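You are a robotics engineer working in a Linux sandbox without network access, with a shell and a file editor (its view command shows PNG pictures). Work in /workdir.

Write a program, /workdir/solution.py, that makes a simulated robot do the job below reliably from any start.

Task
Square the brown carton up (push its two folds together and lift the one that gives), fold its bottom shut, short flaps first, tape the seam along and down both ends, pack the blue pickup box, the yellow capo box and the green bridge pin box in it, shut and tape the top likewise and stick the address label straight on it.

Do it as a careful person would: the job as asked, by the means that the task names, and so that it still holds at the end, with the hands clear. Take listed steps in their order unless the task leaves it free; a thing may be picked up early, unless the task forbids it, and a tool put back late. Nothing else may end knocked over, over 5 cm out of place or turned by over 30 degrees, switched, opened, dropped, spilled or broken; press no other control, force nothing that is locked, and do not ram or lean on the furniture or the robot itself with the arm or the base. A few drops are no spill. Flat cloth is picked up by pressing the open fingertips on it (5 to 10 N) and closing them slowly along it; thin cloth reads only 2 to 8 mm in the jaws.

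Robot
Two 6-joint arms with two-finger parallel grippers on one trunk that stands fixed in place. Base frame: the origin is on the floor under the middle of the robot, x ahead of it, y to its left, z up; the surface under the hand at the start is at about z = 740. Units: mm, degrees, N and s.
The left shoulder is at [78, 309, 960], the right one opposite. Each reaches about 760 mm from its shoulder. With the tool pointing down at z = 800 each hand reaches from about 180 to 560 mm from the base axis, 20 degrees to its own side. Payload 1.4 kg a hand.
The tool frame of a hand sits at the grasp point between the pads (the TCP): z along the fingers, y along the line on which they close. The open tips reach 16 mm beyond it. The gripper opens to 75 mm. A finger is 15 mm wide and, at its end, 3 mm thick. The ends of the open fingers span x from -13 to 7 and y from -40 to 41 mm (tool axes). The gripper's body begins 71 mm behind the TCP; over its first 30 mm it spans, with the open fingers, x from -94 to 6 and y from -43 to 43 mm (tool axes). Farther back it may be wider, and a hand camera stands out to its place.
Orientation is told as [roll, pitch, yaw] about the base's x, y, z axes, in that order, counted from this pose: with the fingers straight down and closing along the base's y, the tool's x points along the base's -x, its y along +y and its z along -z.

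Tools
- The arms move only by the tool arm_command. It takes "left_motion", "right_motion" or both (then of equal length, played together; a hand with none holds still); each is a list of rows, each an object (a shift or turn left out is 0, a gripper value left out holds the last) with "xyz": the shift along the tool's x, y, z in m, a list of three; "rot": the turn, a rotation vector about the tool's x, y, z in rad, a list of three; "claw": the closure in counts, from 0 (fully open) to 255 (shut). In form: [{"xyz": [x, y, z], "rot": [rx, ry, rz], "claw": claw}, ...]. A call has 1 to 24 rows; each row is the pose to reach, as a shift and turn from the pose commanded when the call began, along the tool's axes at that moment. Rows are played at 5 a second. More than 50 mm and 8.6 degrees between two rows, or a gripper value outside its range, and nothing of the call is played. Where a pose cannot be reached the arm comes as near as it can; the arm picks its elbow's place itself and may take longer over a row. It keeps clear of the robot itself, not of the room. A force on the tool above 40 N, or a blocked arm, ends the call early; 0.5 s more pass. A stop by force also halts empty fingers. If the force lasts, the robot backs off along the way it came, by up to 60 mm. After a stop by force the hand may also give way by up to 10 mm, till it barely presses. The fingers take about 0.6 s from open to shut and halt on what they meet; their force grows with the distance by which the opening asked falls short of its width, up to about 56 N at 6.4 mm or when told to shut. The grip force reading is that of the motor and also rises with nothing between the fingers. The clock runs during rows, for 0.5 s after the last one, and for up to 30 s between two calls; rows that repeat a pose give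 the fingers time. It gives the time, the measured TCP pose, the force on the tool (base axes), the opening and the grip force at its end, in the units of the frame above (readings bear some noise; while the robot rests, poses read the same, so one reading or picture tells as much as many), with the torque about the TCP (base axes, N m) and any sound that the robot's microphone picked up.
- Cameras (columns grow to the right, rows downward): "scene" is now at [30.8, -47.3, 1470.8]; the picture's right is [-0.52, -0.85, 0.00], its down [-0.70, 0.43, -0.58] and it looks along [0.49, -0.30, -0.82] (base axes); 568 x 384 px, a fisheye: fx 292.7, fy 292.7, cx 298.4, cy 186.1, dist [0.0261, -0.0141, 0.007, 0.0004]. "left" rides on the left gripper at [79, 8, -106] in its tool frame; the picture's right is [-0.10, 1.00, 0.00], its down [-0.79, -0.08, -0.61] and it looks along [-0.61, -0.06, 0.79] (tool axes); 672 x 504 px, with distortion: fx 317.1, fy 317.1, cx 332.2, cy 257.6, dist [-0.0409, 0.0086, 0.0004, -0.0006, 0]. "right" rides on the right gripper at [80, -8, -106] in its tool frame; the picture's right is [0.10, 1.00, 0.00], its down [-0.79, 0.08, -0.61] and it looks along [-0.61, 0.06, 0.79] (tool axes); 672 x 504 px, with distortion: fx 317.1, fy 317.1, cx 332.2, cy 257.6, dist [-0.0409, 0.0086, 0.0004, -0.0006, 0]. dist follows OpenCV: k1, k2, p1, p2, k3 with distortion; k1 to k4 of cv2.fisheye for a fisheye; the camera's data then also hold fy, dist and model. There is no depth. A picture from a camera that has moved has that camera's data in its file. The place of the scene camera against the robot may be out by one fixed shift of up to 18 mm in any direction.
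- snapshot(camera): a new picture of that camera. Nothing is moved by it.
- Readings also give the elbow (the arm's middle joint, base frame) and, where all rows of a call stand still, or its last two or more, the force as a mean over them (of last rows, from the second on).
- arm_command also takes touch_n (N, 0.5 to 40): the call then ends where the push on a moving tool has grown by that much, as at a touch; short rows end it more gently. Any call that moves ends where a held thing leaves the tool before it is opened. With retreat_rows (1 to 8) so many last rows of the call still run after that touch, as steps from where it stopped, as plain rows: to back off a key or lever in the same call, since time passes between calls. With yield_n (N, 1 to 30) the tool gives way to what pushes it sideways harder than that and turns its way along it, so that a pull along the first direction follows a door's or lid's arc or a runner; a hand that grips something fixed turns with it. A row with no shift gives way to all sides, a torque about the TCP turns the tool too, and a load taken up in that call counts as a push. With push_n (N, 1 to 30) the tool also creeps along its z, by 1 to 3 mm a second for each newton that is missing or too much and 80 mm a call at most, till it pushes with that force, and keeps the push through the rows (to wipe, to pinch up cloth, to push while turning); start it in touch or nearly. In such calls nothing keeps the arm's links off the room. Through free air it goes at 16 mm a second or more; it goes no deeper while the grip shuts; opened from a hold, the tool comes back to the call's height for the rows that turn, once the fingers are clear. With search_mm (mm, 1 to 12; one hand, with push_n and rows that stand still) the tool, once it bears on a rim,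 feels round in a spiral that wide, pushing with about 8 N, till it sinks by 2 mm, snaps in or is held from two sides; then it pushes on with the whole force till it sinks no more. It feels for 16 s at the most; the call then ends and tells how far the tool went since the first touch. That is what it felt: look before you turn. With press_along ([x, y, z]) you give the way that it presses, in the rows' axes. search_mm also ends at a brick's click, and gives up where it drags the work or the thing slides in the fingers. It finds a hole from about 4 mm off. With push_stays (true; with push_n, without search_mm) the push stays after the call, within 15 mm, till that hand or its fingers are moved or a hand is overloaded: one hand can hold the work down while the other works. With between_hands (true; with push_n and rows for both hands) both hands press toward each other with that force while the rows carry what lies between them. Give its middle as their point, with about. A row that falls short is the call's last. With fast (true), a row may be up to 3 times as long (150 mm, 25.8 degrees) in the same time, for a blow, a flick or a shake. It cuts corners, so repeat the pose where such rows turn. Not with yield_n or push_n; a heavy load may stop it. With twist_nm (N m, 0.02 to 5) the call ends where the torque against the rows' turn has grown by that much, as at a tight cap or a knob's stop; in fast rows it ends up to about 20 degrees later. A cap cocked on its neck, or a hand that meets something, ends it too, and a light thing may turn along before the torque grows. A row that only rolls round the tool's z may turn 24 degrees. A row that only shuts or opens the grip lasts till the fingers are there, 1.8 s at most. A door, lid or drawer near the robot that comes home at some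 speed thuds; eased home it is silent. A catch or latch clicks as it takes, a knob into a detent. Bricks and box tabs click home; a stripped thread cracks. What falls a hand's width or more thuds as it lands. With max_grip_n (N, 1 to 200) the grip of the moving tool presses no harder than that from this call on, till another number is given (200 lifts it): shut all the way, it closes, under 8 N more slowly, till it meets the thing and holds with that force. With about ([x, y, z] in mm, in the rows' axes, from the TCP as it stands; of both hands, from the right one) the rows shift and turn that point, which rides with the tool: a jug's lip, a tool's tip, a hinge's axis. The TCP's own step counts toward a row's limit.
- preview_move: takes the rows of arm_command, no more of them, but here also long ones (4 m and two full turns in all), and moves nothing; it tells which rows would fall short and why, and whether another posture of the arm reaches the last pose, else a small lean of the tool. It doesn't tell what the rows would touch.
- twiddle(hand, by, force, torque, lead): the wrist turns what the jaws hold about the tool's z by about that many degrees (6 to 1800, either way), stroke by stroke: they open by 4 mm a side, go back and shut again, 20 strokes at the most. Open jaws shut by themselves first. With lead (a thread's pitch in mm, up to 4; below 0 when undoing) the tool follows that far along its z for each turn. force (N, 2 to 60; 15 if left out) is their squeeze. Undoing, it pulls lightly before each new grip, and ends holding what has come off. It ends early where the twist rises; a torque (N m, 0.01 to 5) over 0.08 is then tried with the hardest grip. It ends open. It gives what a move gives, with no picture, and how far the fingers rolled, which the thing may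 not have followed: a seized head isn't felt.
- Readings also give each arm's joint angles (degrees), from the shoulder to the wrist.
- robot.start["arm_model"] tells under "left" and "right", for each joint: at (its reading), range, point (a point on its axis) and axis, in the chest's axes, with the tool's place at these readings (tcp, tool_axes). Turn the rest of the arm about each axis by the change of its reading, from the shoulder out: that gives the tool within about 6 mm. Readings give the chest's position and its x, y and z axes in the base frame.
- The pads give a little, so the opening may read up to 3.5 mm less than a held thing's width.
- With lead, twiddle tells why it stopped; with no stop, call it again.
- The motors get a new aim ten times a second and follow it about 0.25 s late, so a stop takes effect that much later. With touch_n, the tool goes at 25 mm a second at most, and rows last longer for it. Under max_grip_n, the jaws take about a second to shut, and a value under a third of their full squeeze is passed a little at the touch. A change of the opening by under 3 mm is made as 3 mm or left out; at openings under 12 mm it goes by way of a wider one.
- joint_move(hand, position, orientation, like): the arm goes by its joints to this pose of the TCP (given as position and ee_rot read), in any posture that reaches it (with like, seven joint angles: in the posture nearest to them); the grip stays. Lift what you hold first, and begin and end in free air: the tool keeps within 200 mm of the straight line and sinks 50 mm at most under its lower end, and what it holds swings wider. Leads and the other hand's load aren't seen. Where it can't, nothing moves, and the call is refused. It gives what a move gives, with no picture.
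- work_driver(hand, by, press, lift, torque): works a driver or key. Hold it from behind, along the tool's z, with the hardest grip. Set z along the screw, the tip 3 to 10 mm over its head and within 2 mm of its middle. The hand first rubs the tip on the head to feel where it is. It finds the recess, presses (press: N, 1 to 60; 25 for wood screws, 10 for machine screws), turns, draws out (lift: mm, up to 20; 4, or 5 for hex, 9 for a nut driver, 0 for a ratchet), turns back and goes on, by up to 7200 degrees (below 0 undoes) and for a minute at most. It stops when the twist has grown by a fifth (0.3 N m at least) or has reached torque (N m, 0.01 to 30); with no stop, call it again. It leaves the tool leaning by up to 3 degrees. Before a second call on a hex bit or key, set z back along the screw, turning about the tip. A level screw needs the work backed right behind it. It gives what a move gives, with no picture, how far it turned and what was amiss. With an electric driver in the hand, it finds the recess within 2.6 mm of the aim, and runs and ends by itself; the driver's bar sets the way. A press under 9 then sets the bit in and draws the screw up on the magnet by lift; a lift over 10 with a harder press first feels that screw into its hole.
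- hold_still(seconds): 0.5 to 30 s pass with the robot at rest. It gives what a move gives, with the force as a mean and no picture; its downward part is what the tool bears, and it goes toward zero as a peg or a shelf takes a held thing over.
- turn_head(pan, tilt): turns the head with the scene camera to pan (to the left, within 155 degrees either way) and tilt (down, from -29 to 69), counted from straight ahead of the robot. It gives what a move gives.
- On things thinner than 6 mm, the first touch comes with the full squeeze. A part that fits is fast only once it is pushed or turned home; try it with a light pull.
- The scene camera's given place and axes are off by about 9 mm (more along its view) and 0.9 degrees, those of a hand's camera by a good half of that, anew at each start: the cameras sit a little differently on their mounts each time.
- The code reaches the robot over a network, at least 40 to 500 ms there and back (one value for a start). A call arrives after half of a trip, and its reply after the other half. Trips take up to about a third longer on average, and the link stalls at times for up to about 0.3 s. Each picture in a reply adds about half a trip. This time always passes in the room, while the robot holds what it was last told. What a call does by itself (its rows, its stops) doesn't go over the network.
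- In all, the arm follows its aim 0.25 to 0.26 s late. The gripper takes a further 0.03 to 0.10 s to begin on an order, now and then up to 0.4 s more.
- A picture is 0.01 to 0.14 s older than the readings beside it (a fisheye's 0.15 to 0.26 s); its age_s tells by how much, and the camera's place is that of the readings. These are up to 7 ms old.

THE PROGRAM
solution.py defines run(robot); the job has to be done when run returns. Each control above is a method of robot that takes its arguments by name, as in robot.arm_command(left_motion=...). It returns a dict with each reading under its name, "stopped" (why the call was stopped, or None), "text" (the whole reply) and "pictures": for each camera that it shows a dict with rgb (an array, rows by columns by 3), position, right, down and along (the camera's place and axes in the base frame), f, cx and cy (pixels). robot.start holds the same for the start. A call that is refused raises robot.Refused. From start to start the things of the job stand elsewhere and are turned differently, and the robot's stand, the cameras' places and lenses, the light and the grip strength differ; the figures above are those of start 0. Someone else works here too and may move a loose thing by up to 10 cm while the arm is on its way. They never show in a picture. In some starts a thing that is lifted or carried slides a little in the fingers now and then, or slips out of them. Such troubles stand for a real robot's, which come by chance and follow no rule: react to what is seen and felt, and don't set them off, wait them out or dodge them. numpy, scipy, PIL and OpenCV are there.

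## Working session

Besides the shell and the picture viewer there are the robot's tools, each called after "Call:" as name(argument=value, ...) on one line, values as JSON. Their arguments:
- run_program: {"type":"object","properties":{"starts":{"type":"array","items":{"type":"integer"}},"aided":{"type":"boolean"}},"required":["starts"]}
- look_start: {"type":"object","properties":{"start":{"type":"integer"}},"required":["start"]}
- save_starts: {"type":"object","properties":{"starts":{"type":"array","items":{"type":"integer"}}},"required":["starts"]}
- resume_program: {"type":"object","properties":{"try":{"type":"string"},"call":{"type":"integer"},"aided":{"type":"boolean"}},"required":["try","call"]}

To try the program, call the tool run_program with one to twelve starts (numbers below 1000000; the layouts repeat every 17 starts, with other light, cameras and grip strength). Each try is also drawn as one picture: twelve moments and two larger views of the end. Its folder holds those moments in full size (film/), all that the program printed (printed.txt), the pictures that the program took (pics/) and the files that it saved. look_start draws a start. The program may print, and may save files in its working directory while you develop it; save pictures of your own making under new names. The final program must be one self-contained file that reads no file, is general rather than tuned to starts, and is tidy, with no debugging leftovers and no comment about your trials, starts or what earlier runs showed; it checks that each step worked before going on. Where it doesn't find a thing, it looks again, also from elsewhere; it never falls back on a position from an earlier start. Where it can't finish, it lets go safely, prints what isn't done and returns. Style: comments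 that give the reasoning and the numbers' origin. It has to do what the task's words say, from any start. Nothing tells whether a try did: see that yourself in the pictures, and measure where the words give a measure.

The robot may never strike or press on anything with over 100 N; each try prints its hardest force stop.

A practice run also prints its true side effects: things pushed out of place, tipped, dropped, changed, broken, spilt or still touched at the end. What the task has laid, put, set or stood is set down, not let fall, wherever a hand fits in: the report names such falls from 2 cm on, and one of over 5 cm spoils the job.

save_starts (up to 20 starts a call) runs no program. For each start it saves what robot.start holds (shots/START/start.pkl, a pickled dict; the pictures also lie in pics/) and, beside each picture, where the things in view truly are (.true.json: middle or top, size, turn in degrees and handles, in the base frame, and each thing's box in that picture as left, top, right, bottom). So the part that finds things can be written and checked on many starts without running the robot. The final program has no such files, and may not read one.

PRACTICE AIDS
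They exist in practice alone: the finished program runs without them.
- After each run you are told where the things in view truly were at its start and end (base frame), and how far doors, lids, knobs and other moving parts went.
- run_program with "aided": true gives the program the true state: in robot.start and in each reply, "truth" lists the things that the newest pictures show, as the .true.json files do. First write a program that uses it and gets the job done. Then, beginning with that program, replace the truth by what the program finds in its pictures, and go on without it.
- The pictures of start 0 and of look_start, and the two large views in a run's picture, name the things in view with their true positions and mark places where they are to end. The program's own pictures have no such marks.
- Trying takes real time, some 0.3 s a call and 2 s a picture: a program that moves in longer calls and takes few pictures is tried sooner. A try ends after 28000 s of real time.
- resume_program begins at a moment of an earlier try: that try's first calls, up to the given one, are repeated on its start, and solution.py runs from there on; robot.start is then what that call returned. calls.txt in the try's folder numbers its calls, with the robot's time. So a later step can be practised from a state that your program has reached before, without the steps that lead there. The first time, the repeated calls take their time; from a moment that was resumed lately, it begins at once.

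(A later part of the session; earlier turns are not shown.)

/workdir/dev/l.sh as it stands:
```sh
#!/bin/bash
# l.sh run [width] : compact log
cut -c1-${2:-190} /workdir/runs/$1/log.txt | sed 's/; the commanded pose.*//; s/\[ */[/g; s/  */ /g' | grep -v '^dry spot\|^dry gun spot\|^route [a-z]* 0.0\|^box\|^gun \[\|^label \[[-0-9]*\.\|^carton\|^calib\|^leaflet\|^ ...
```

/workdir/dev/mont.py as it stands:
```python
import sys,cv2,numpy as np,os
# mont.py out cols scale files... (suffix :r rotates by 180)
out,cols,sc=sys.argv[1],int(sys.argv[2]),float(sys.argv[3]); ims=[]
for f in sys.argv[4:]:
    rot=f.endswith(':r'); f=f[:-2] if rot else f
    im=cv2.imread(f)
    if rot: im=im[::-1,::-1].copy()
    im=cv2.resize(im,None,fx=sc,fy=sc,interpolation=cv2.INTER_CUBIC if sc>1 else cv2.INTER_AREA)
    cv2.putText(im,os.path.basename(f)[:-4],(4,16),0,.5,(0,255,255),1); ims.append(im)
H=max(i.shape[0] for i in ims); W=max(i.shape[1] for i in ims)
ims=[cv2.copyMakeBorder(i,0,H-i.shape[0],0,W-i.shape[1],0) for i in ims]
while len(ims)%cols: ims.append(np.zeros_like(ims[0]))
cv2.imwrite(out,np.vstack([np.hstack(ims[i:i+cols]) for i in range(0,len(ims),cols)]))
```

```bash
cd /workdir && cat src/h_pack.py; dev/l.sh 118_start136 170 | sed -n '/pack the blue pickup box #1/,/fold the right top/p' | grep -v ' close \|^above\|^down\|^dry'; awk '$1>=419 && $1<=427' runs/118_start140/trace.txt | cut -c1-200;  awk '$1>=219 && $1<=223' runs/118_start146/trace.txt | cut -c1-200
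```

```text
# ------------------------------------------------------ packing and labelling

# How far behind the seam each box is set down. The hand gets into the carton only near its middle, and
# the short flaps need 6 cm at each end to be bent over. So the blue box is then shoved to the near
# wall, and the green one goes on the yellow one.
LANES = {"blue pickup box": 4, "yellow capo box": 16, "green bridge pin box": 16}


def taking(box, pitch, roll, flip, along=0):
    """The pose at which a hand holds a box across its width, by its upper 13 mm, so far toward the camera's side."""
    return tip_at(box.at(-along * cosd(flip), z=box.half[2] - 13), box.R @ rot_z(flip) @ rpy(roll, pitch, 0))


def span(box, pitch, roll, flip, along=0):
    """The opening at which the jaws meet a box. Turned against it, they do so with their heels, which slope at 43 degrees."""
    heel = min(7.5 + 13 * np.tan(np.radians(np.clip(43 + pitch, 0, 80))), box.half[0])
    return 2 * (box.half[1] + heel * abs(sind(flip))) / abs(cosd(flip))


def over(pose):
    """The place from which a hand comes down to a box: above it, and a little back along its fingers."""
    return pose.shifted(55 * unit(Z - pose.R[:, 2]))


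def box_balls(box, tool):
    """Balls round a box, in the frame of the tool that holds it."""
    inner = np.array(list(itertools.product((-1, 0, 1), (-1, 1), (-1, 1)))) * (box.half - 8)
    return np.column_stack([(box.p + inner @ box.R.T - tool.p) @ tool.R, np.full(len(inner), 10)])


def shows_inside(views, carton, name):
    """Whether a box's colour shows on a patch of the carton's floor as large as half of its smallest side."""
    cells = np.stack(np.mgrid[-105:106:5, -25:-24, -70:71:5], -1).reshape(-1, 3) @ carton.R.T + carton.middle
    area = max(25 * (view.sees(cells, carton.blocks()) * view.paint(name.split()[0], view.pixels(cells))).sum() for view in views)
    DEV.note('inside', name, round(area))  #dev
    return area > np.prod(BOXES[name][1:]) / 2


class Packer(Taper):
    """The steps with the boxes and the label."""

    def taking_ease(self, arm, box, how, around):
        take = taking(box, *how)
        return ease(self.shape(arm, min(span(box, *how) + 14, OPEN)), [(take, around), (over(take), around)], -1)

    def recheck_box(self, name, views):
        box = find_box(views, name, self.carton.blocks() + self.things([name]), self.boxes[name])
        if not box or np.linalg.norm(box.p - self.boxes[name].p) > 20 or abs(box.half - self.boxes[name].half).any():
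            raise Trouble(f"the {name} is not where it was")
        self.boxes[name] = box
        DEV.watched(self, name)  #dev

    def pick(self, arm, name, how):
        """Comes down to a box, grips it and lifts it."""
        width = span(self.boxes[name], *how) + 14
        self.approach(lambda: {arm: over(taking(self.boxes[name], *how))}, {arm: width}, functools.partial(self.recheck_box, name))
        box = self.boxes[name]
        take = taking(box, *how)
        self.body.move({arm: take}, speed=60)
        self.seize(arm, name, 2 * box.half[1] - 6, span(box, *how) + 4, max_grip_n=30)
        arm.load, self.carried = box_balls(box, take), (name, self.boxes.pop(name), take)
        self.body.move({arm: over(take)}, speed=80)

    def put(self, arm, pose, up):
        """Sets down the box in a hand that is at pose + up, and goes back there."""
        body, (name, box, take) = self.body, self.carried
        body.move({arm: pose.shifted(up * 14 / up[2])}, speed=70)
        DEV.note('above', arm.pose.p - arm.goal.p)  #dev
        if arm.pose.apart(arm.goal)[0] > 14:
            body.move({arm: pose.shifted(up)}, speed=70)
            raise Trouble(f"something is in the way of the {name}")
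        body.settle(arm, within=2)
        body.move({arm: pose.shifted(-2 * Z)}, speed=25)
        DEV.note('down', arm.pose.p - arm.goal.p)  #dev
        turned, arm.load = pose.R @ take.R.T, None
        self.boxes[name] = Block(pose.p + turned @ (box.p - take.p), rot_z(yaw_of(turned @ box.R)), 2 * box.half)
        body.grip({arm: max(2 * box.half[1], arm.width + 3) + 7}, max_grip_n=200)
        body.move({arm: pose.shifted(up)}, speed=80)

    def draw_box_in(self, name):
        shift = self.draw_in(name, lambda: self.boxes[name], functools.partial(self.recheck_box, name))
        self.boxes[name].p += shift

    def relay(self, name, zone=()):
        """Moves a box to where the right hand can take it from straight above; or else just out of a zone."""
        box, around = self.boxes[name], self.around(without=[name])
        others = Obstacles([*self.things([name]), *self.carton.blocks(), *zone])

        def spots():
            grid = itertools.product(range(int(max(self.front + 55, 240)), 520, 20), range(-130, int(self.border) - 55, 20), range(0, 180, 30))
            for x, y, yaw in sorted(grid, key=lambda place: np.hypot(place[0] - 330, place[1])):
                spot = Block([x, y, TABLE + box.half[2]], rot_z(yaw), 2 * box.half)
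                if others.gaps(spot.skin())[1:].min() > 18:
                    handy = max(self.taking_ease(self.right, spot, (8, 0, flip, 12), around) for flip in (0, 180))
                    if handy > 0.6 or zone:
                        yield np.hypot(x - 330, y) / 300 + (1 - handy) / 4, spot

        grasps, options = [], []
        # A hand that is rolled by more than 16 degrees misses the upper edge of the flattest box.
        for arm, pitch, roll, flip, twist in itertools.product(self.body.arms, range(-60, 61, 10), (0, 8, -8, 16, -16), (0, 180), (0, 14, -14, 26, -26)):
            how = (pitch, roll, flip + twist)
            found = self.taking_ease(arm, box, how, around) if span(box, *how) < OPEN - 8 else -1
            if found > -0.5:
                failed = self.failed_grasps.count((name, arm.name, pitch // 20, flip))
                grasps.append((1 - found + abs(pitch) / 100 + abs(roll) / 25 + abs(twist) / 35 + 0.4 * failed, arm, how))
        DEV.note('grasps', [(round(g[0], 2), g[1].name, g[2]) for g in sorted(grasps, key=lambda g: g[0])[:2]])  #dev
        if min((grasp[0] for grasp in grasps), default=np.inf) > 1.3:      # none is both square to the box and well in reach
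            with contextlib.suppress(Unreachable):
                return self.draw_box_in(name)
        places = list(itertools.islice(spots(), 40))
        for cost, arm, how in sorted(grasps, key=lambda grasp: grasp[0])[:30]:
            shape = self.shape(arm, span(box, *how) + 7)
            for (far, spot), turned in itertools.product(places, (0, 180)):
                put = taking(spot, how[0], 0, how[2] + turned)
                options.append((cost + far, shape, [(put.shifted(up * Z), around) for up in (0, 55)], (arm, how, put)))
        arm, how, put = best_of(options, "move the " + name)
        DEV.note('dry', arm.name, how, put.p)  #dev
        self.failed_grasps.append((name, arm.name, how[0] // 20, 180 * (how[2] > 90)))      # until it has come off
        self.pick(arm, name, how)
        self.failed_grasps = []
        self.travel({arm: put.shifted(55 * Z)})
        self.put(arm, put, 55 * Z)

    def contents(self, without=None):
        """The boxes in the carton."""
        carton = self.carton
        return {name: Block(carton.middle + carton.R @ box.p, carton.R @ box.R, 2 * box.half)
                for name, box in self.packed.items() if name != without}

    def behind_seam(self, box):
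        """How far the middle of a box, and its farthest corner, lie behind the seam."""
        depths = (box.skin() - self.carton.middle) @ np.cross(self.carton.way, Z)
        return depths.mean(), depths.max()

    def over_carton(self):
        """The right hand's pose for looking into the carton, with the camera toward its right end."""
        return tip_at(self.carton.middle + 150 * Z, leaning(np.cross(self.carton.way, Z), 3, -self.carton.way))

    def look_inside(self, name, near):
        """Finds a box in the carton, and counts it as packed if it is there."""
        self.travel({self.right: self.over_carton()}, {self.right: 0}, exact=False)
        views = self.glance(self.right)
        self.recheck_carton(views, False)
        carton = self.carton
        box = find_box(views, name, [*carton.blocks(), *self.contents(name).values()], near, near.p[2] - near.half[2],
                       (carton.middle[:2] - LONG / 2, carton.middle[:2] + LONG / 2))
        self.packed.pop(name, None)
        if not box or not carton.holds(box.p):
            box = near if shows_inside(views, carton, name) else None
        if box:
            self.packed[name] = Block((box.p - carton.middle) @ carton.R, carton.R.T @ box.R, 2 * box.half)
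            self.boxes.pop(name, None)
        DEV.watched(self, name)  #dev

    def floor_under(self, name, lane, width):
        """The height of what a box comes to lie on in the carton, so far behind the seam."""
        floor = self.carton.middle[2] - FACE + 2 * CARD
        for other in self.contents(name).values():
            middle, back = self.behind_seam(other)
            if abs(middle - lane) < back - middle + width / 2 - 6:
                floor = max(floor, other.p[2] + abs(other.R[2]) @ other.half)
        return floor

    def berth(self, name, box, how, lean, sense, aside):
        """The hand's pose with a box in its place; and the way up from there.

        The hand is nearly as long and as wide as the carton. Leaning a little toward the robot, it keeps
        its wrist off the far flap.
        """
        way, lane = self.carton.way, LANES[name] + aside
        far, tilt, floor = np.cross(way, Z), turn(-lean * way), self.floor_under(name, lane, 2 * box.half[1])
        edge = self.carton.middle * [1, 1, 0] + (lane - box.half[1]) * far + floor * Z
        tilted = Block(edge + tilt @ (box.half[1] * far + box.half[2] * Z), tilt @ axes(Z, sense * way), 2 * box.half)
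        return taking(tilted, *how), (TABLE + TALL + FLAP + 25 - floor) * Z + (1.4 * lean - lane) * far

    def pack(self, name, choosy):
        """Sets a box down in the carton, lengthwise and midway between its ends; or first fetches it."""
        arm, box = self.right, self.boxes.get(name)
        if not box or self.carton.holds(box.p):
            return self.look_for_fallen(name)
        shape, around, options = self.shape(arm, 2 * box.half[1] + 7), self.around(without=[name]), []
        inside = Obstacles([*self.carton.blocks(), *self.contents().values()])
        for pitch, flip, along in itertools.product((8, 0), (0, 180), (0, 3, -3)):
            how = (pitch, 0, flip, 2 * pitch - 4 + along)
            found = self.taking_ease(arm, box, how, around)
            for lean, sense, aside in itertools.product((3, 7, 11), (1, -1), (0, 4)) if found > (0.2 if choosy else -0.5) else ():
                put, up = self.berth(name, box, how, lean, sense, aside)
                options.append((lean / 100 + abs(along) / 50 + aside / 50 + (1 - found) / 2, shape,
                                [(put.shifted(t * up), inside) for t in (0, 1, 0.3, 0.6)], (how, lean, sense, aside)))
        if not options:
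            return self.relay(name)
        way = best_of(options, "pack the " + name, -0.25 if choosy else -1.2)
        self.pick(arm, name, way[0])
        self.approach(lambda: {arm: Pose.shifted(*self.berth(name, box, *way))}, None)
        self.put(arm, *self.berth(name, box, *way))
        self.look_inside(name, self.boxes[name])

    def look_for_fallen(self, name):
        """For a box that is not on the table: if it has slipped from the hand over the carton, it is in there."""
        way, (_, width, height) = self.carton.way, BOXES[name]
        lane = self.carton.middle * [1, 1, 0] + LANES[name] * np.cross(way, Z)
        self.look_inside(name, Block(lane + (self.floor_under(name, LANES[name], width) + height / 2) * Z, axes(Z, way), BOXES[name]))
        if name not in self.packed:
            raise Trouble(f"the {name} is not to be seen")

    def shove(self, name):
        """Pushes a box in the carton against its near wall, and 4 mm on, for the arm's give."""
        body, arm, way = self.body, self.right, self.carton.way
        self.look_inside(name, self.contents()[name])
        if name not in self.packed:
            return
        box, far = self.contents()[name], np.cross(way, Z)
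        middle, back = self.behind_seam(box)
        behind, end = min(back + 17, 52), 2 * box.half[1] - WIDE / 2 + 4

        def tips(w, up):
            lean = np.interp(w, (-10, 47), (3, 15))     # so the hand's body keeps to the middle
            return tip_at(self.carton.middle + w * far + 4 * way + (box.p[2] + box.half[2] + up - self.carton.middle[2]) * Z, leaning(far, lean, -way))

        body.move({arm: [Pose(tips(0.45 * behind, 110).p, tips(0.45 * behind, 0).R), tips(behind, 15), tips(behind, -12)]}, speed=60)
        body.move({arm: [tips((behind + end) / 2, -12).pushing(-0.4 * far), tips(end, -12).pushing(-0.7 * far)]}, speed=40)
        body.settle(arm, within=3)
        body.move({arm: [tips(end + 8, 10), tips(0, 160)]}, speed=80)
        self.look_inside(name, Block(box.p + (box.half[1] - WIDE / 2 + 2 - middle) * far, box.R, 2 * box.half))

    # ---------------------------------------------------------------- the label

    def dab(self, s, up, force, lean, heading, spin):
        """The right hand's pose with its shut fingertips on the seam."""
        way = self.carton.way
        spot = self.carton.middle + s * way + (FACE + up) * Z
        return touching(spot, -Z, leaning(rot_z(heading) @ way, lean, -way) @ rot_z(spin)).pushing(-force * Z, spot)

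    def dabbing(self, places, other=None):
        shape, around = self.shape(self.right, 0), self.around(other=other)
        return best_of([(abs(how[0] - 25) / 100 + abs(how[1]) / 200, shape, [(self.dab(*place, *how), around) for place in places], how)
                        for how in itertools.product((15, 25, 35, 45), range(-90, 31, 30), range(-180, 180, 45))], "press the label on")

    def press(self, places, how):
        """Presses on the seam at each place in turn, and stays on the last; wiping would drag the carton along."""
        body, arm = self.body, self.right
        for k, s in enumerate(places):
            body.move({arm: [self.dab(s, 14, 0, *how) for s in places[max(k - 1, 0):k + 1]]}, speed=60)
            body.move({arm: [self.dab(s, 0, force, *how) for force in (0, 6)]}, speed=20)

    def stick_label(self):
        """Pulls the label off its feeder by the free end, and lays it along the seam, where the right hand presses it on."""
        body, left, right = self.body, self.left, self.right
        if not self.label:
            raise Trouble("the label is not to be seen")

        def pinch(spot, along, heading, dip, flip):
            """The left hand's pose on a label that runs along this way from the spot."""
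            across = unit(np.cross(along, Z))
            R = np.column_stack([across, along, np.cross(across, along)]) @ rot_z(heading)
            return tip_at(spot, axes(cosd(dip) * R[:, 1] - sind(dip) * R[:, 2], flip * R[:, 0]))

        def grasp(depth, up, *how):
            return pinch(self.label.at(y=depth - self.label.half[1], z=up), self.label.R[:, 1], *how)

        def lay(s, up, tilt, heading, dip, flip):
            """Off its feeder, the label lies in the plane of the jaws, however they dipped to take it."""
            way = self.carton.way
            return pinch(self.carton.middle + s * way + (FACE + up) * Z, -cosd(tilt) * way - sind(tilt) * Z, heading, 0, flip)

        def recheck(views):
            label = find_label(views, self.carton.blocks(), self.label)
            if not label or np.linalg.norm(label.p - self.label.p) > 20:
                raise Trouble("the label is not where it was")
            self.label = label
            DEV.watched(self, 'label')  #dev

        shape, around, options = self.shape(left, 26), self.around(without=["label"]), []
        for hold in itertools.product((0, 12, -12, 24, -24, 36, -36), (12, 20, 28), (1, -1)):
            options.append((abs(hold[0]) / 60 + hold[1] / 50, shape, [(grasp(*step, *hold), around) for step in ((14, 0), (-30, 0), (-75, 30))] +
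                            [(lay(43, up, tilt, *hold), Obstacles([])) for up, tilt in ((10, 27), (110, 12))], hold))
        hold = best_of(options, "take the label")
        how = self.dabbing(((-120, 70, 0), (-40, 0, 6), (0, 0, 6)), (self.shape(left, 26), lay(43, 12, 27, *hold), lay(43, 110, 12, *hold)))
        self.travel({right: self.dab(-120, 70, 0, *how)}, {right: 0})
        self.approach(lambda: {left: grasp(-30, 0, *hold)}, {left: 26}, recheck)
        body.move({left: grasp(14, 0, *hold)}, speed=40)
        body.settle(left)
        body.grip({left: 0})
        body.move({left: [grasp(depth, up, *hold) for depth, up in ((0, 4), (-30, 12), (-75, 30))]}, speed=30)
        # The label droops by 16 degrees from the jaws. They dip further as they sink, so that its free end touches first.
        left.load = np.array([[0, 0, TIP + 50, 30], [0, 0, TIP + 90, 45.0]])
        self.approach(lambda: {left: lay(43, 110, 12, *hold)}, None, lambda views: self.recheck_carton(views, False))
        left.load = None
        DEV.in_hand(self, 'label')  #dev
        for up, tilt in ((70, 15), (45, 20), (25, 24)):
            body.move({left: lay(43, up, tilt, *hold)}, speed=25)
            body.settle(left)
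        body.move({left: lay(43, 13, 27, *hold)}, speed=15)
        body.move({right: self.dab(-40, 40, 0, *how)}, speed=60)
        self.press((-40, -12), how)
        body.grip({left: 12})
        body.move({left: [lay(80, 16, 27, *hold), lay(130, 60, 27, *hold)]}, speed=25)
        body.move({right: [self.dab(-12, up, 0, *how) for up in (0, 60)]}, speed=60)

    def smooth_label(self):
        """Presses the label down along all of its length."""
        middle = (self.stuck.p - self.carton.middle) @ self.carton.way
        how = self.dabbing([(middle + s, up, force) for s in (-50, 50) for up, force in ((0, 6), (50, 0))])
        self.travel({self.right: self.dab(middle - 50, 50, 0, *how)}, {self.right: 0})
        self.press(middle + np.linspace(-50, 50, 6), how)
        self.body.move({self.right: [self.dab(middle + 50, up, 0, *how) for up in (0, 50)]}, speed=60)
        self.smoothed = True
== 470 pack the blue pickup box #1 (725 s)
 474 blue pickup box err [-1 0 1]
seize blue pickup box 51.5 26.3
 499 blue pickup box err [1 -1 -1] in carton [-3 -29 -5] yaw 180 tilt 0 age 0
 504 watch [412 -222 793] y-82 r90 sq87 FB90 FT-4 RB90 BB90 LB90 | err [0 -1 1] [0 0 0] sq0 
== 504 make room #1 (758 s)
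 507 blue pickup box err [0 0 -2] in carton [-2 -29 -5] yaw 180 tilt 0 age 0
 513 blue pickup box err [1 0 16] in carton [-2 -28 50] yaw 180 tilt 0 age 0
 517 watch [411 -222 793] y-82 r90 sq87 FB90 FT-4 RB90 BB90 LB90 | err [1 0 1] [0 0 0] sq0 
== 517 pack the yellow capo box #1 (783 s)
grasps [(np.float64(0.35), 'left', (-30, 0, 180)), (0.42, 'left', (-10, 8, 180))]
 520 yellow capo box err [-1 -2 0]
seize yellow capo box 46.8 26.0
 546 watch [411 -222 793] y-82 r90 sq88 FB90 FT-4 RB90 BB90 LB90 | err [1 0 0] [0 0 0] sq0 
== 546 pack the yellow capo box #2 (810 s)
546 TROUBLE no way to pack the yellow capo box
 559 watch [411 -221 793] y-82 r90 sq87 FB90 FT-4 RB90 BB90 LB90 | err [1 1 0] [0 0 0] sq-0 
== 559 place the carton to pack the yellow capo box #1 (827 s)
 580 watch [448 -217 792] y-88 r90 sq88 FB90 FT-4 RB90 BB90 LB90 | err [1 0 0] [0 0 0] sq0 
== 580 pack the yellow capo box #3 (850 s)
580 TROUBLE no way to pack the yellow capo box
 593 watch [448 -216 792] y-88 r90 sq87 FB90 FT-4 RB90 BB90 LB90 | err [1 1 0] [0 0 0] sq0 
== 593 place the carton to pack the yellow capo box #2 (868 s)
 610 watch [373 -225 793] y-80 r90 sq88 FB90 FT-4 RB90 BB90 LB90 | err [2 0 0] [0 0 0] sq0 
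== 610 pack the yellow capo box #4 (889 s)
 614 yellow capo box err [0 1 1]
seize yellow capo box 46.8 25.7
 636 yellow capo box err [0 -1 1] in carton [-4 -33 -17] yaw -1 tilt 0 age 0
 641 watch [372 -224 793] y-80 r90 sq88 FB90 FT-4 RB90 BB90 LB90 | err [1 1 1] [0 0 0] sq0 
== 641 pack the green bridge pin box #1 (924 s)
grasps [(0.1, 'left', (-10, 0, 0)), (0.1, 'right', (-10, 0, 0))]
 644 green bridge pin box err [2 -1 -1]
seize green bridge pin box 40.7 26.9
 664 watch [372 -224 793] y-80 r90 sq88 FB90 FT-4 RB90 BB90 LB90 | err [1 2 0] [0 0 0] sq0 
== 664 pack the green bridge pin box #2 (950 s)
 667 green bridge pin box err [-1 -1 0]
seize green bridge pin box 40.7 26.9
 689 green bridge pin box err [1 0 -1] in carton [1 -6 -12] yaw 179 tilt 0 age 0
 693 watch [372 -225 793] y-80 r90 sq88 FB90 FT-4 RB90 BB90 LB90 | err [1 0 0] [0 0 0] sq0 
== 693 fold the right top flap #1 (989 s)
419 l tip [424 -76 957] err [4 -1 0] 0d want [0 0 0] F [0 -1 0] read [-2 1 0] w0 lag4 |
420 l tip [424 -76 957] err [4 -1 0] 0d want [0 0 0] F [0 -1 0] read [-2 1 -1] w0 lag4 |
421 l tip [424 -76 957] err [1 0 -3] 0d want [0 0 0] F [0 0 0] read [1 0 -1] w0 lag9 |
422 l tip [424 -76 957] err [-2 1 -3] 1d want [0 0 0] F [0 0 0] read [2 -1 -1] w0 lag11 |
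423 l tip [424 -76 957] err [-2 1 -2] 1d want [0 0 0] F [0 0 0] read [0 0 -1] w0 lag15 |
424 l tip [424 -76 957] err [0 0 1] 0d want [0 0 0] F [0 0 0] read [-1 1 0] w0 lag4 |
425 l tip [424 -76 927] err [-1 1 -10] 2d want [0 0 -14] F [0 1 -12] read [-1 0 13] w0 lag83 |
426 r tip [311 19 1053] err [2 -3 27] 0d want [0 0 0] F [0 -1 -1] read [0 -1 -5] w22 lag21 |
427 l tip [423 -75 918] err [1 0 6] 1d want [0 0 0] F [0 -1 -1] read [-2 1 -1] w0 lag6 |
219 l tip [486 -103 975] err [0 0 2] 0d want [0 0 0] F [0 0 0] read [-1 0 0] w34 lag11 |
220 l tip [488 -145 975] err [0 1 1] 1d want [0 0 0] F [0 0 0] read [-2 1 1] w34 lag5 |
221 l tip [488 -145 975] err [0 1 1] 0d want [0 0 0] F [0 0 0] read [-2 2 1] w3 lag5 |
222 l tip [427 -148 918] err [-3 -2 15] 4d want [0 0 -7] F [2 -2 -8] read [0 1 1] w3 lag101 |
223 l tip [423 -150 933] err [0 0 0] 0d want [0 0 0] F [0 0 0] read [0 0 1] w3 lag0 |
```

```bash
cd /workdir && grep -H 'choose pack the yellow' runs/11[278]_*/log.txt | cut -c6-230; grep -n 'class Unreachable' -A3 src/a_core.py
```

```text
112_start109/log.txt:choose pack the yellow capo box 0.24 [11, 1, 16] station 0/4 room 34 q[3 35 111 24 83 84] gap -2 to 15 [389 -229 762] by [-32 -40 -10 0]
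112_start82/log.txt:choose pack the yellow capo box 0.29 [11, 1, 16] station 0/4 room 37 q[22 31 117 21 101 -81] gap -2 to 15 [366 -237 762] by [-32 40 -10 0]
112_start85/log.txt:choose pack the yellow capo box 0.55 [11, 1, 16] 
112_start89/log.txt:choose pack the yellow capo box 0.39 [11, 1, 16] 
112_start92/log.txt:choose pack the yellow capo box 0.17 [11, 1, 16] station 0/4 room 31 q[5 35 111 24 83 87] gap -3 to 15 [390 -228 762] by [-32 -40 -10 0]
112_start95/log.txt:choose pack the yellow capo box 0.22 [11, 1, 20] station 0/4 room 32 q[2 30 118 18 79 86] gap -2 to 15 [386 -222 760] by [7 -35 4 0]
117_start113/log.txt:choose pack the yellow capo box 0.15 [7, -1, 0] station 0/4 room 31 q[4 30 115 25 88 87] gap -3 to 10 [432 -337 878] by [-82 33 -82 14]
117_start117/log.txt:choose pack the yellow capo box 0.12 [7, 1, 0] station 0/4 room 32 q[6 30 115 25 91 86] gap -3 to 8 [493 -208 881] by 2
117_start118/log.txt:choose pack the yellow capo box 0.51 [11, 1, 0] 
117_start123/log.txt:choose pack the yellow capo box 0.02 [11, -1, 4] station 0/4 room 35 q[4 25 123 19 88 83] gap -3 to 15 [338 -239 767] by [7 -40 -10 0]
117_start126/log.txt:choose pack the yellow capo box 0.4 [11, 1, 4] 
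117_start129/log.txt:choose pack the yellow capo box 0.08 [7, 1, 0] station 0/4 room 28 q[4 32 113 25 88 90] gap -3 to 10 [448 -333 877] by [-82 33 -82 14]
118_start136/log.txt:choose pack the yellow capo box -0.41 [7, -1, 4] station 0/4 room 26 q[4 32 114 28 89 92] gap -6 to 15 [363 -228 780] by [7 -47 -27 0]
118_start136/log.txt:choose pack the yellow capo box -0.41 [7, -1, 4] station 0/4 room 19 q[5 37 104 32 90 99] gap -6 to 15 [400 -217 780] by [7 -47 -27 0]
118_start136/log.txt:choose pack the yellow capo box -0.41 [7, -1, 4] station 0/4 room 28 q[4 26 124 24 89 90] gap -6 to 15 [325 -232 780] by [7 -47 -27 0]
118_start137/log.txt:choose pack the yellow capo box 0.07 [7, -1, 0] station 0/4 room 31 q[5 32 112 28 91 87] gap -3 to 14 [396 -109 878] by [84 0 -116 20]
118_start140/log.txt:choose pack the yellow capo box 0.28 [11, 1, 0] station 0/4 room 39 q[23 29 121 21 99 -79] gap -2 to 15 [335 -234 761] by [-32 40 -10 0]
118_start142/log.txt:choose pack the yellow capo box 0.26 [11, 1, 0] station 0/4 room 41 q[23 30 119 20 99 -77] gap -2 to 15 [363 -249 762] by [-32 40 -10 0]
118_start144/log.txt:choose pack the yellow capo box 0.11 [7, -1, 0] station 0/4 room 29 q[6 30 116 25 92 89] gap -3 to 10 [430 -332 877] by [-82 33 -82 14]
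118_start146/log.txt:choose pack the yellow capo box 0.33 [11, 1, 4] 
23:class Unreachable(Trouble):
24-    """No posture of the arm can do a step from where the things are."""
25-
26-
```

```bash
cd /workdir && sed -n '/^== 504/,/^== 517/p' runs/118_start136/log.txt | cut -c1-200 | head -30; sed -n 1,52p src/d_things.py; python3 dev/mont.py tmp/m.jpg 2 1 runs/118_start136/v0507r.jpg runs/118_start136/v0513r.jpg
```

```text
== 504 make room #1 (758 s)
route right 0.0 10 [13 13] 
recheck 0.82 [-0.2 -0.1  1.1]
   507 close [412 -222 794] y-82 r90 sq88 FB90 FT-4 RB90 BB90 LB90 | err [0 -1 2] [0 0 0] sq1 
box blue pickup box [100.  52.  36.] [ 417.2 -219.4   97.5   -0.4] 0.88
   507 blue pickup box  err [0 0 -2] in carton [-2 -29 -5] yaw 180 tilt 0 age 0
route right 0.0 1 [13 13] 
recheck 0.9 [-1.6 -0.9 -0.7]
   513 close [410 -223 793] y-82 r90 sq88 FB90 FT-4 RB90 BB90 LB90 | err [0 -1 1] [0 0 0] sq1 
box blue pickup box [100.  52.  36.] [ 357.9 -229.1   97.2   -0.1] 0.4
box blue pickup box (100, 52, 36) [ 360.8 -229.4   98.5    0.3] 0.62
box blue pickup box (100, 36, 52) [ 356.  -228.3   97.8   -1.3] 0.56
box blue pickup box (52, 36, 100) [ 372.  -247.5   97.1   -0.2] 0.44
box blue pickup box (100, 52, 36) [ 359.6 -224.9  101.1    5.8    7.8   22. ] 0.71
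box blue pickup box (100, 36, 52) [ 362.6 -228.5   96.4   10.5   -9.7   -7.1] 0.73
   513 blue pickup box  err [1 0 16] in carton [-2 -28 50] yaw 180 tilt 0 age 0
route right 0.0 10 [13 13] 
carton 0.93 [ 410.6 -222.3  793.2] 90
box yellow capo box [95. 48. 28.] [440.2 110.1 107.6  -0.2] 0.82
box green bridge pin box [70. 42. 26.] [466.4  -2.5  15.4   0.2] 0.91
gun [ 455.4 -558.4   26.8    2.2    0.    -0. ] 0.92
label [571.2  95.  -75.1   0.7] 0.9
   517 watch [411 -222 793] y-82 r90 sq87 FB90 FT-4 RB90 BB90 LB90 | err [1 0 1] [0 0 0] sq0 
== 517 pack the yellow capo box #1 (783 s)


# ------------------------------------------------------------ finding the things
# Each finder returns what it found, or None. near is where the thing was last; without it, or if the
# thing is no longer there, the whole of the area is searched.

BOXES = {"blue pickup box": (100, 52, 36), "yellow capo box": (95, 48, 28), "green bridge pin box": (70, 42, 26)}
LABEL, LABEL_HEIGHT = (76, 114, 0.2), 75.0
AREA = ((170, -800), (800, 350))    # what the arms reach of the table
SURE = 0.6      # a fit is believed if this share of its rim is seen; true ones have 0.8 or more, false ones 0.4


def yaw_of(R):
    return atan2d(R[1, 0], R[0, 0])


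def askew(box, floor=TABLE):
    """Whether a box leans or lies on something."""
    return box.R[2, 2] < cosd(6) or box.p[2] - box.half[2] > floor + 10


def find_box(views, name, others, near=None, floor=TABLE, area=AREA):
    """A box on any of its faces, or else lying askew; x is along its length, and z is up or nearly so."""
    paint, (long, wide, low) = name.split()[0], BOXES[name]
    faces, level, free = ((long, wide, low), (long, low, wide), (wide, low, long)), [7, 7, 14, 2], [8, 8, 12, 7, 10, 8]

    def place(sides, starts, loose):
        def model(x):
            tilt = turn([*x[4:], 0]) if loose is free else np.eye(3)
            return [Block([x[0], x[1], floor + sides[2] / 2 + x[3]], rot_z(x[2]) @ tilt, sides)]
        x, share = best_fit(model, starts, loose, views, [paint], others, 7, 0.9 if loose is free else 0.8)
        DEV.note('box', name, sides, x, round(share, 2))  #dev
        return share - 0.1 * (loose is free), model(x)[0] if share else None       # a freer fit has to be better to count

    def spots(sides, up):
        return candidates(views, paint, [Block([0, 0, floor + sides[2] / 2 + up], np.eye(3), sides)], *area, np.arange(0, 180, 12), others, 3)

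    fits = [(0, None)]
    if near:
        start = [*near.p[:2], yaw_of(near.R), near.p[2] - near.half[2] - floor, *turn_of(rot_z(-yaw_of(near.R)) @ near.R)[:2]]
        fits.append(place(2 * near.half, [start], free) if askew(near, floor) else place(2 * near.half, [[*start[:3], 0]], level))
    gone = fits[-1][0] < SURE
    for sides in faces:
        if max(share for share, _ in fits) < 0.75:
            fits.append(place(sides, ([*spot, 0] for spot in spots(sides, 0)), level))
    for sides in faces[:2] if gone else ():
        if max(share for share, _ in fits) < 0.7:       # propped up at an end or a side, or on top of another box
            tilts = ((14, 0, 20), (14, 0, -20), (12, 30, 0), (12, -30, 0), (30, 0, 0))
            places = [[*box.p[:2], yaw_of(box.R)] for _, box in fits if box and tuple(2 * box.half) == sides] + spots(sides, 16)[:2]
            fits.append(place(sides, ([*spot, *tilt] for spot in places for tilt in tilts), free))
    share, box = max(fits, key=lambda found: found[0])
    return box if share > SURE else None
```

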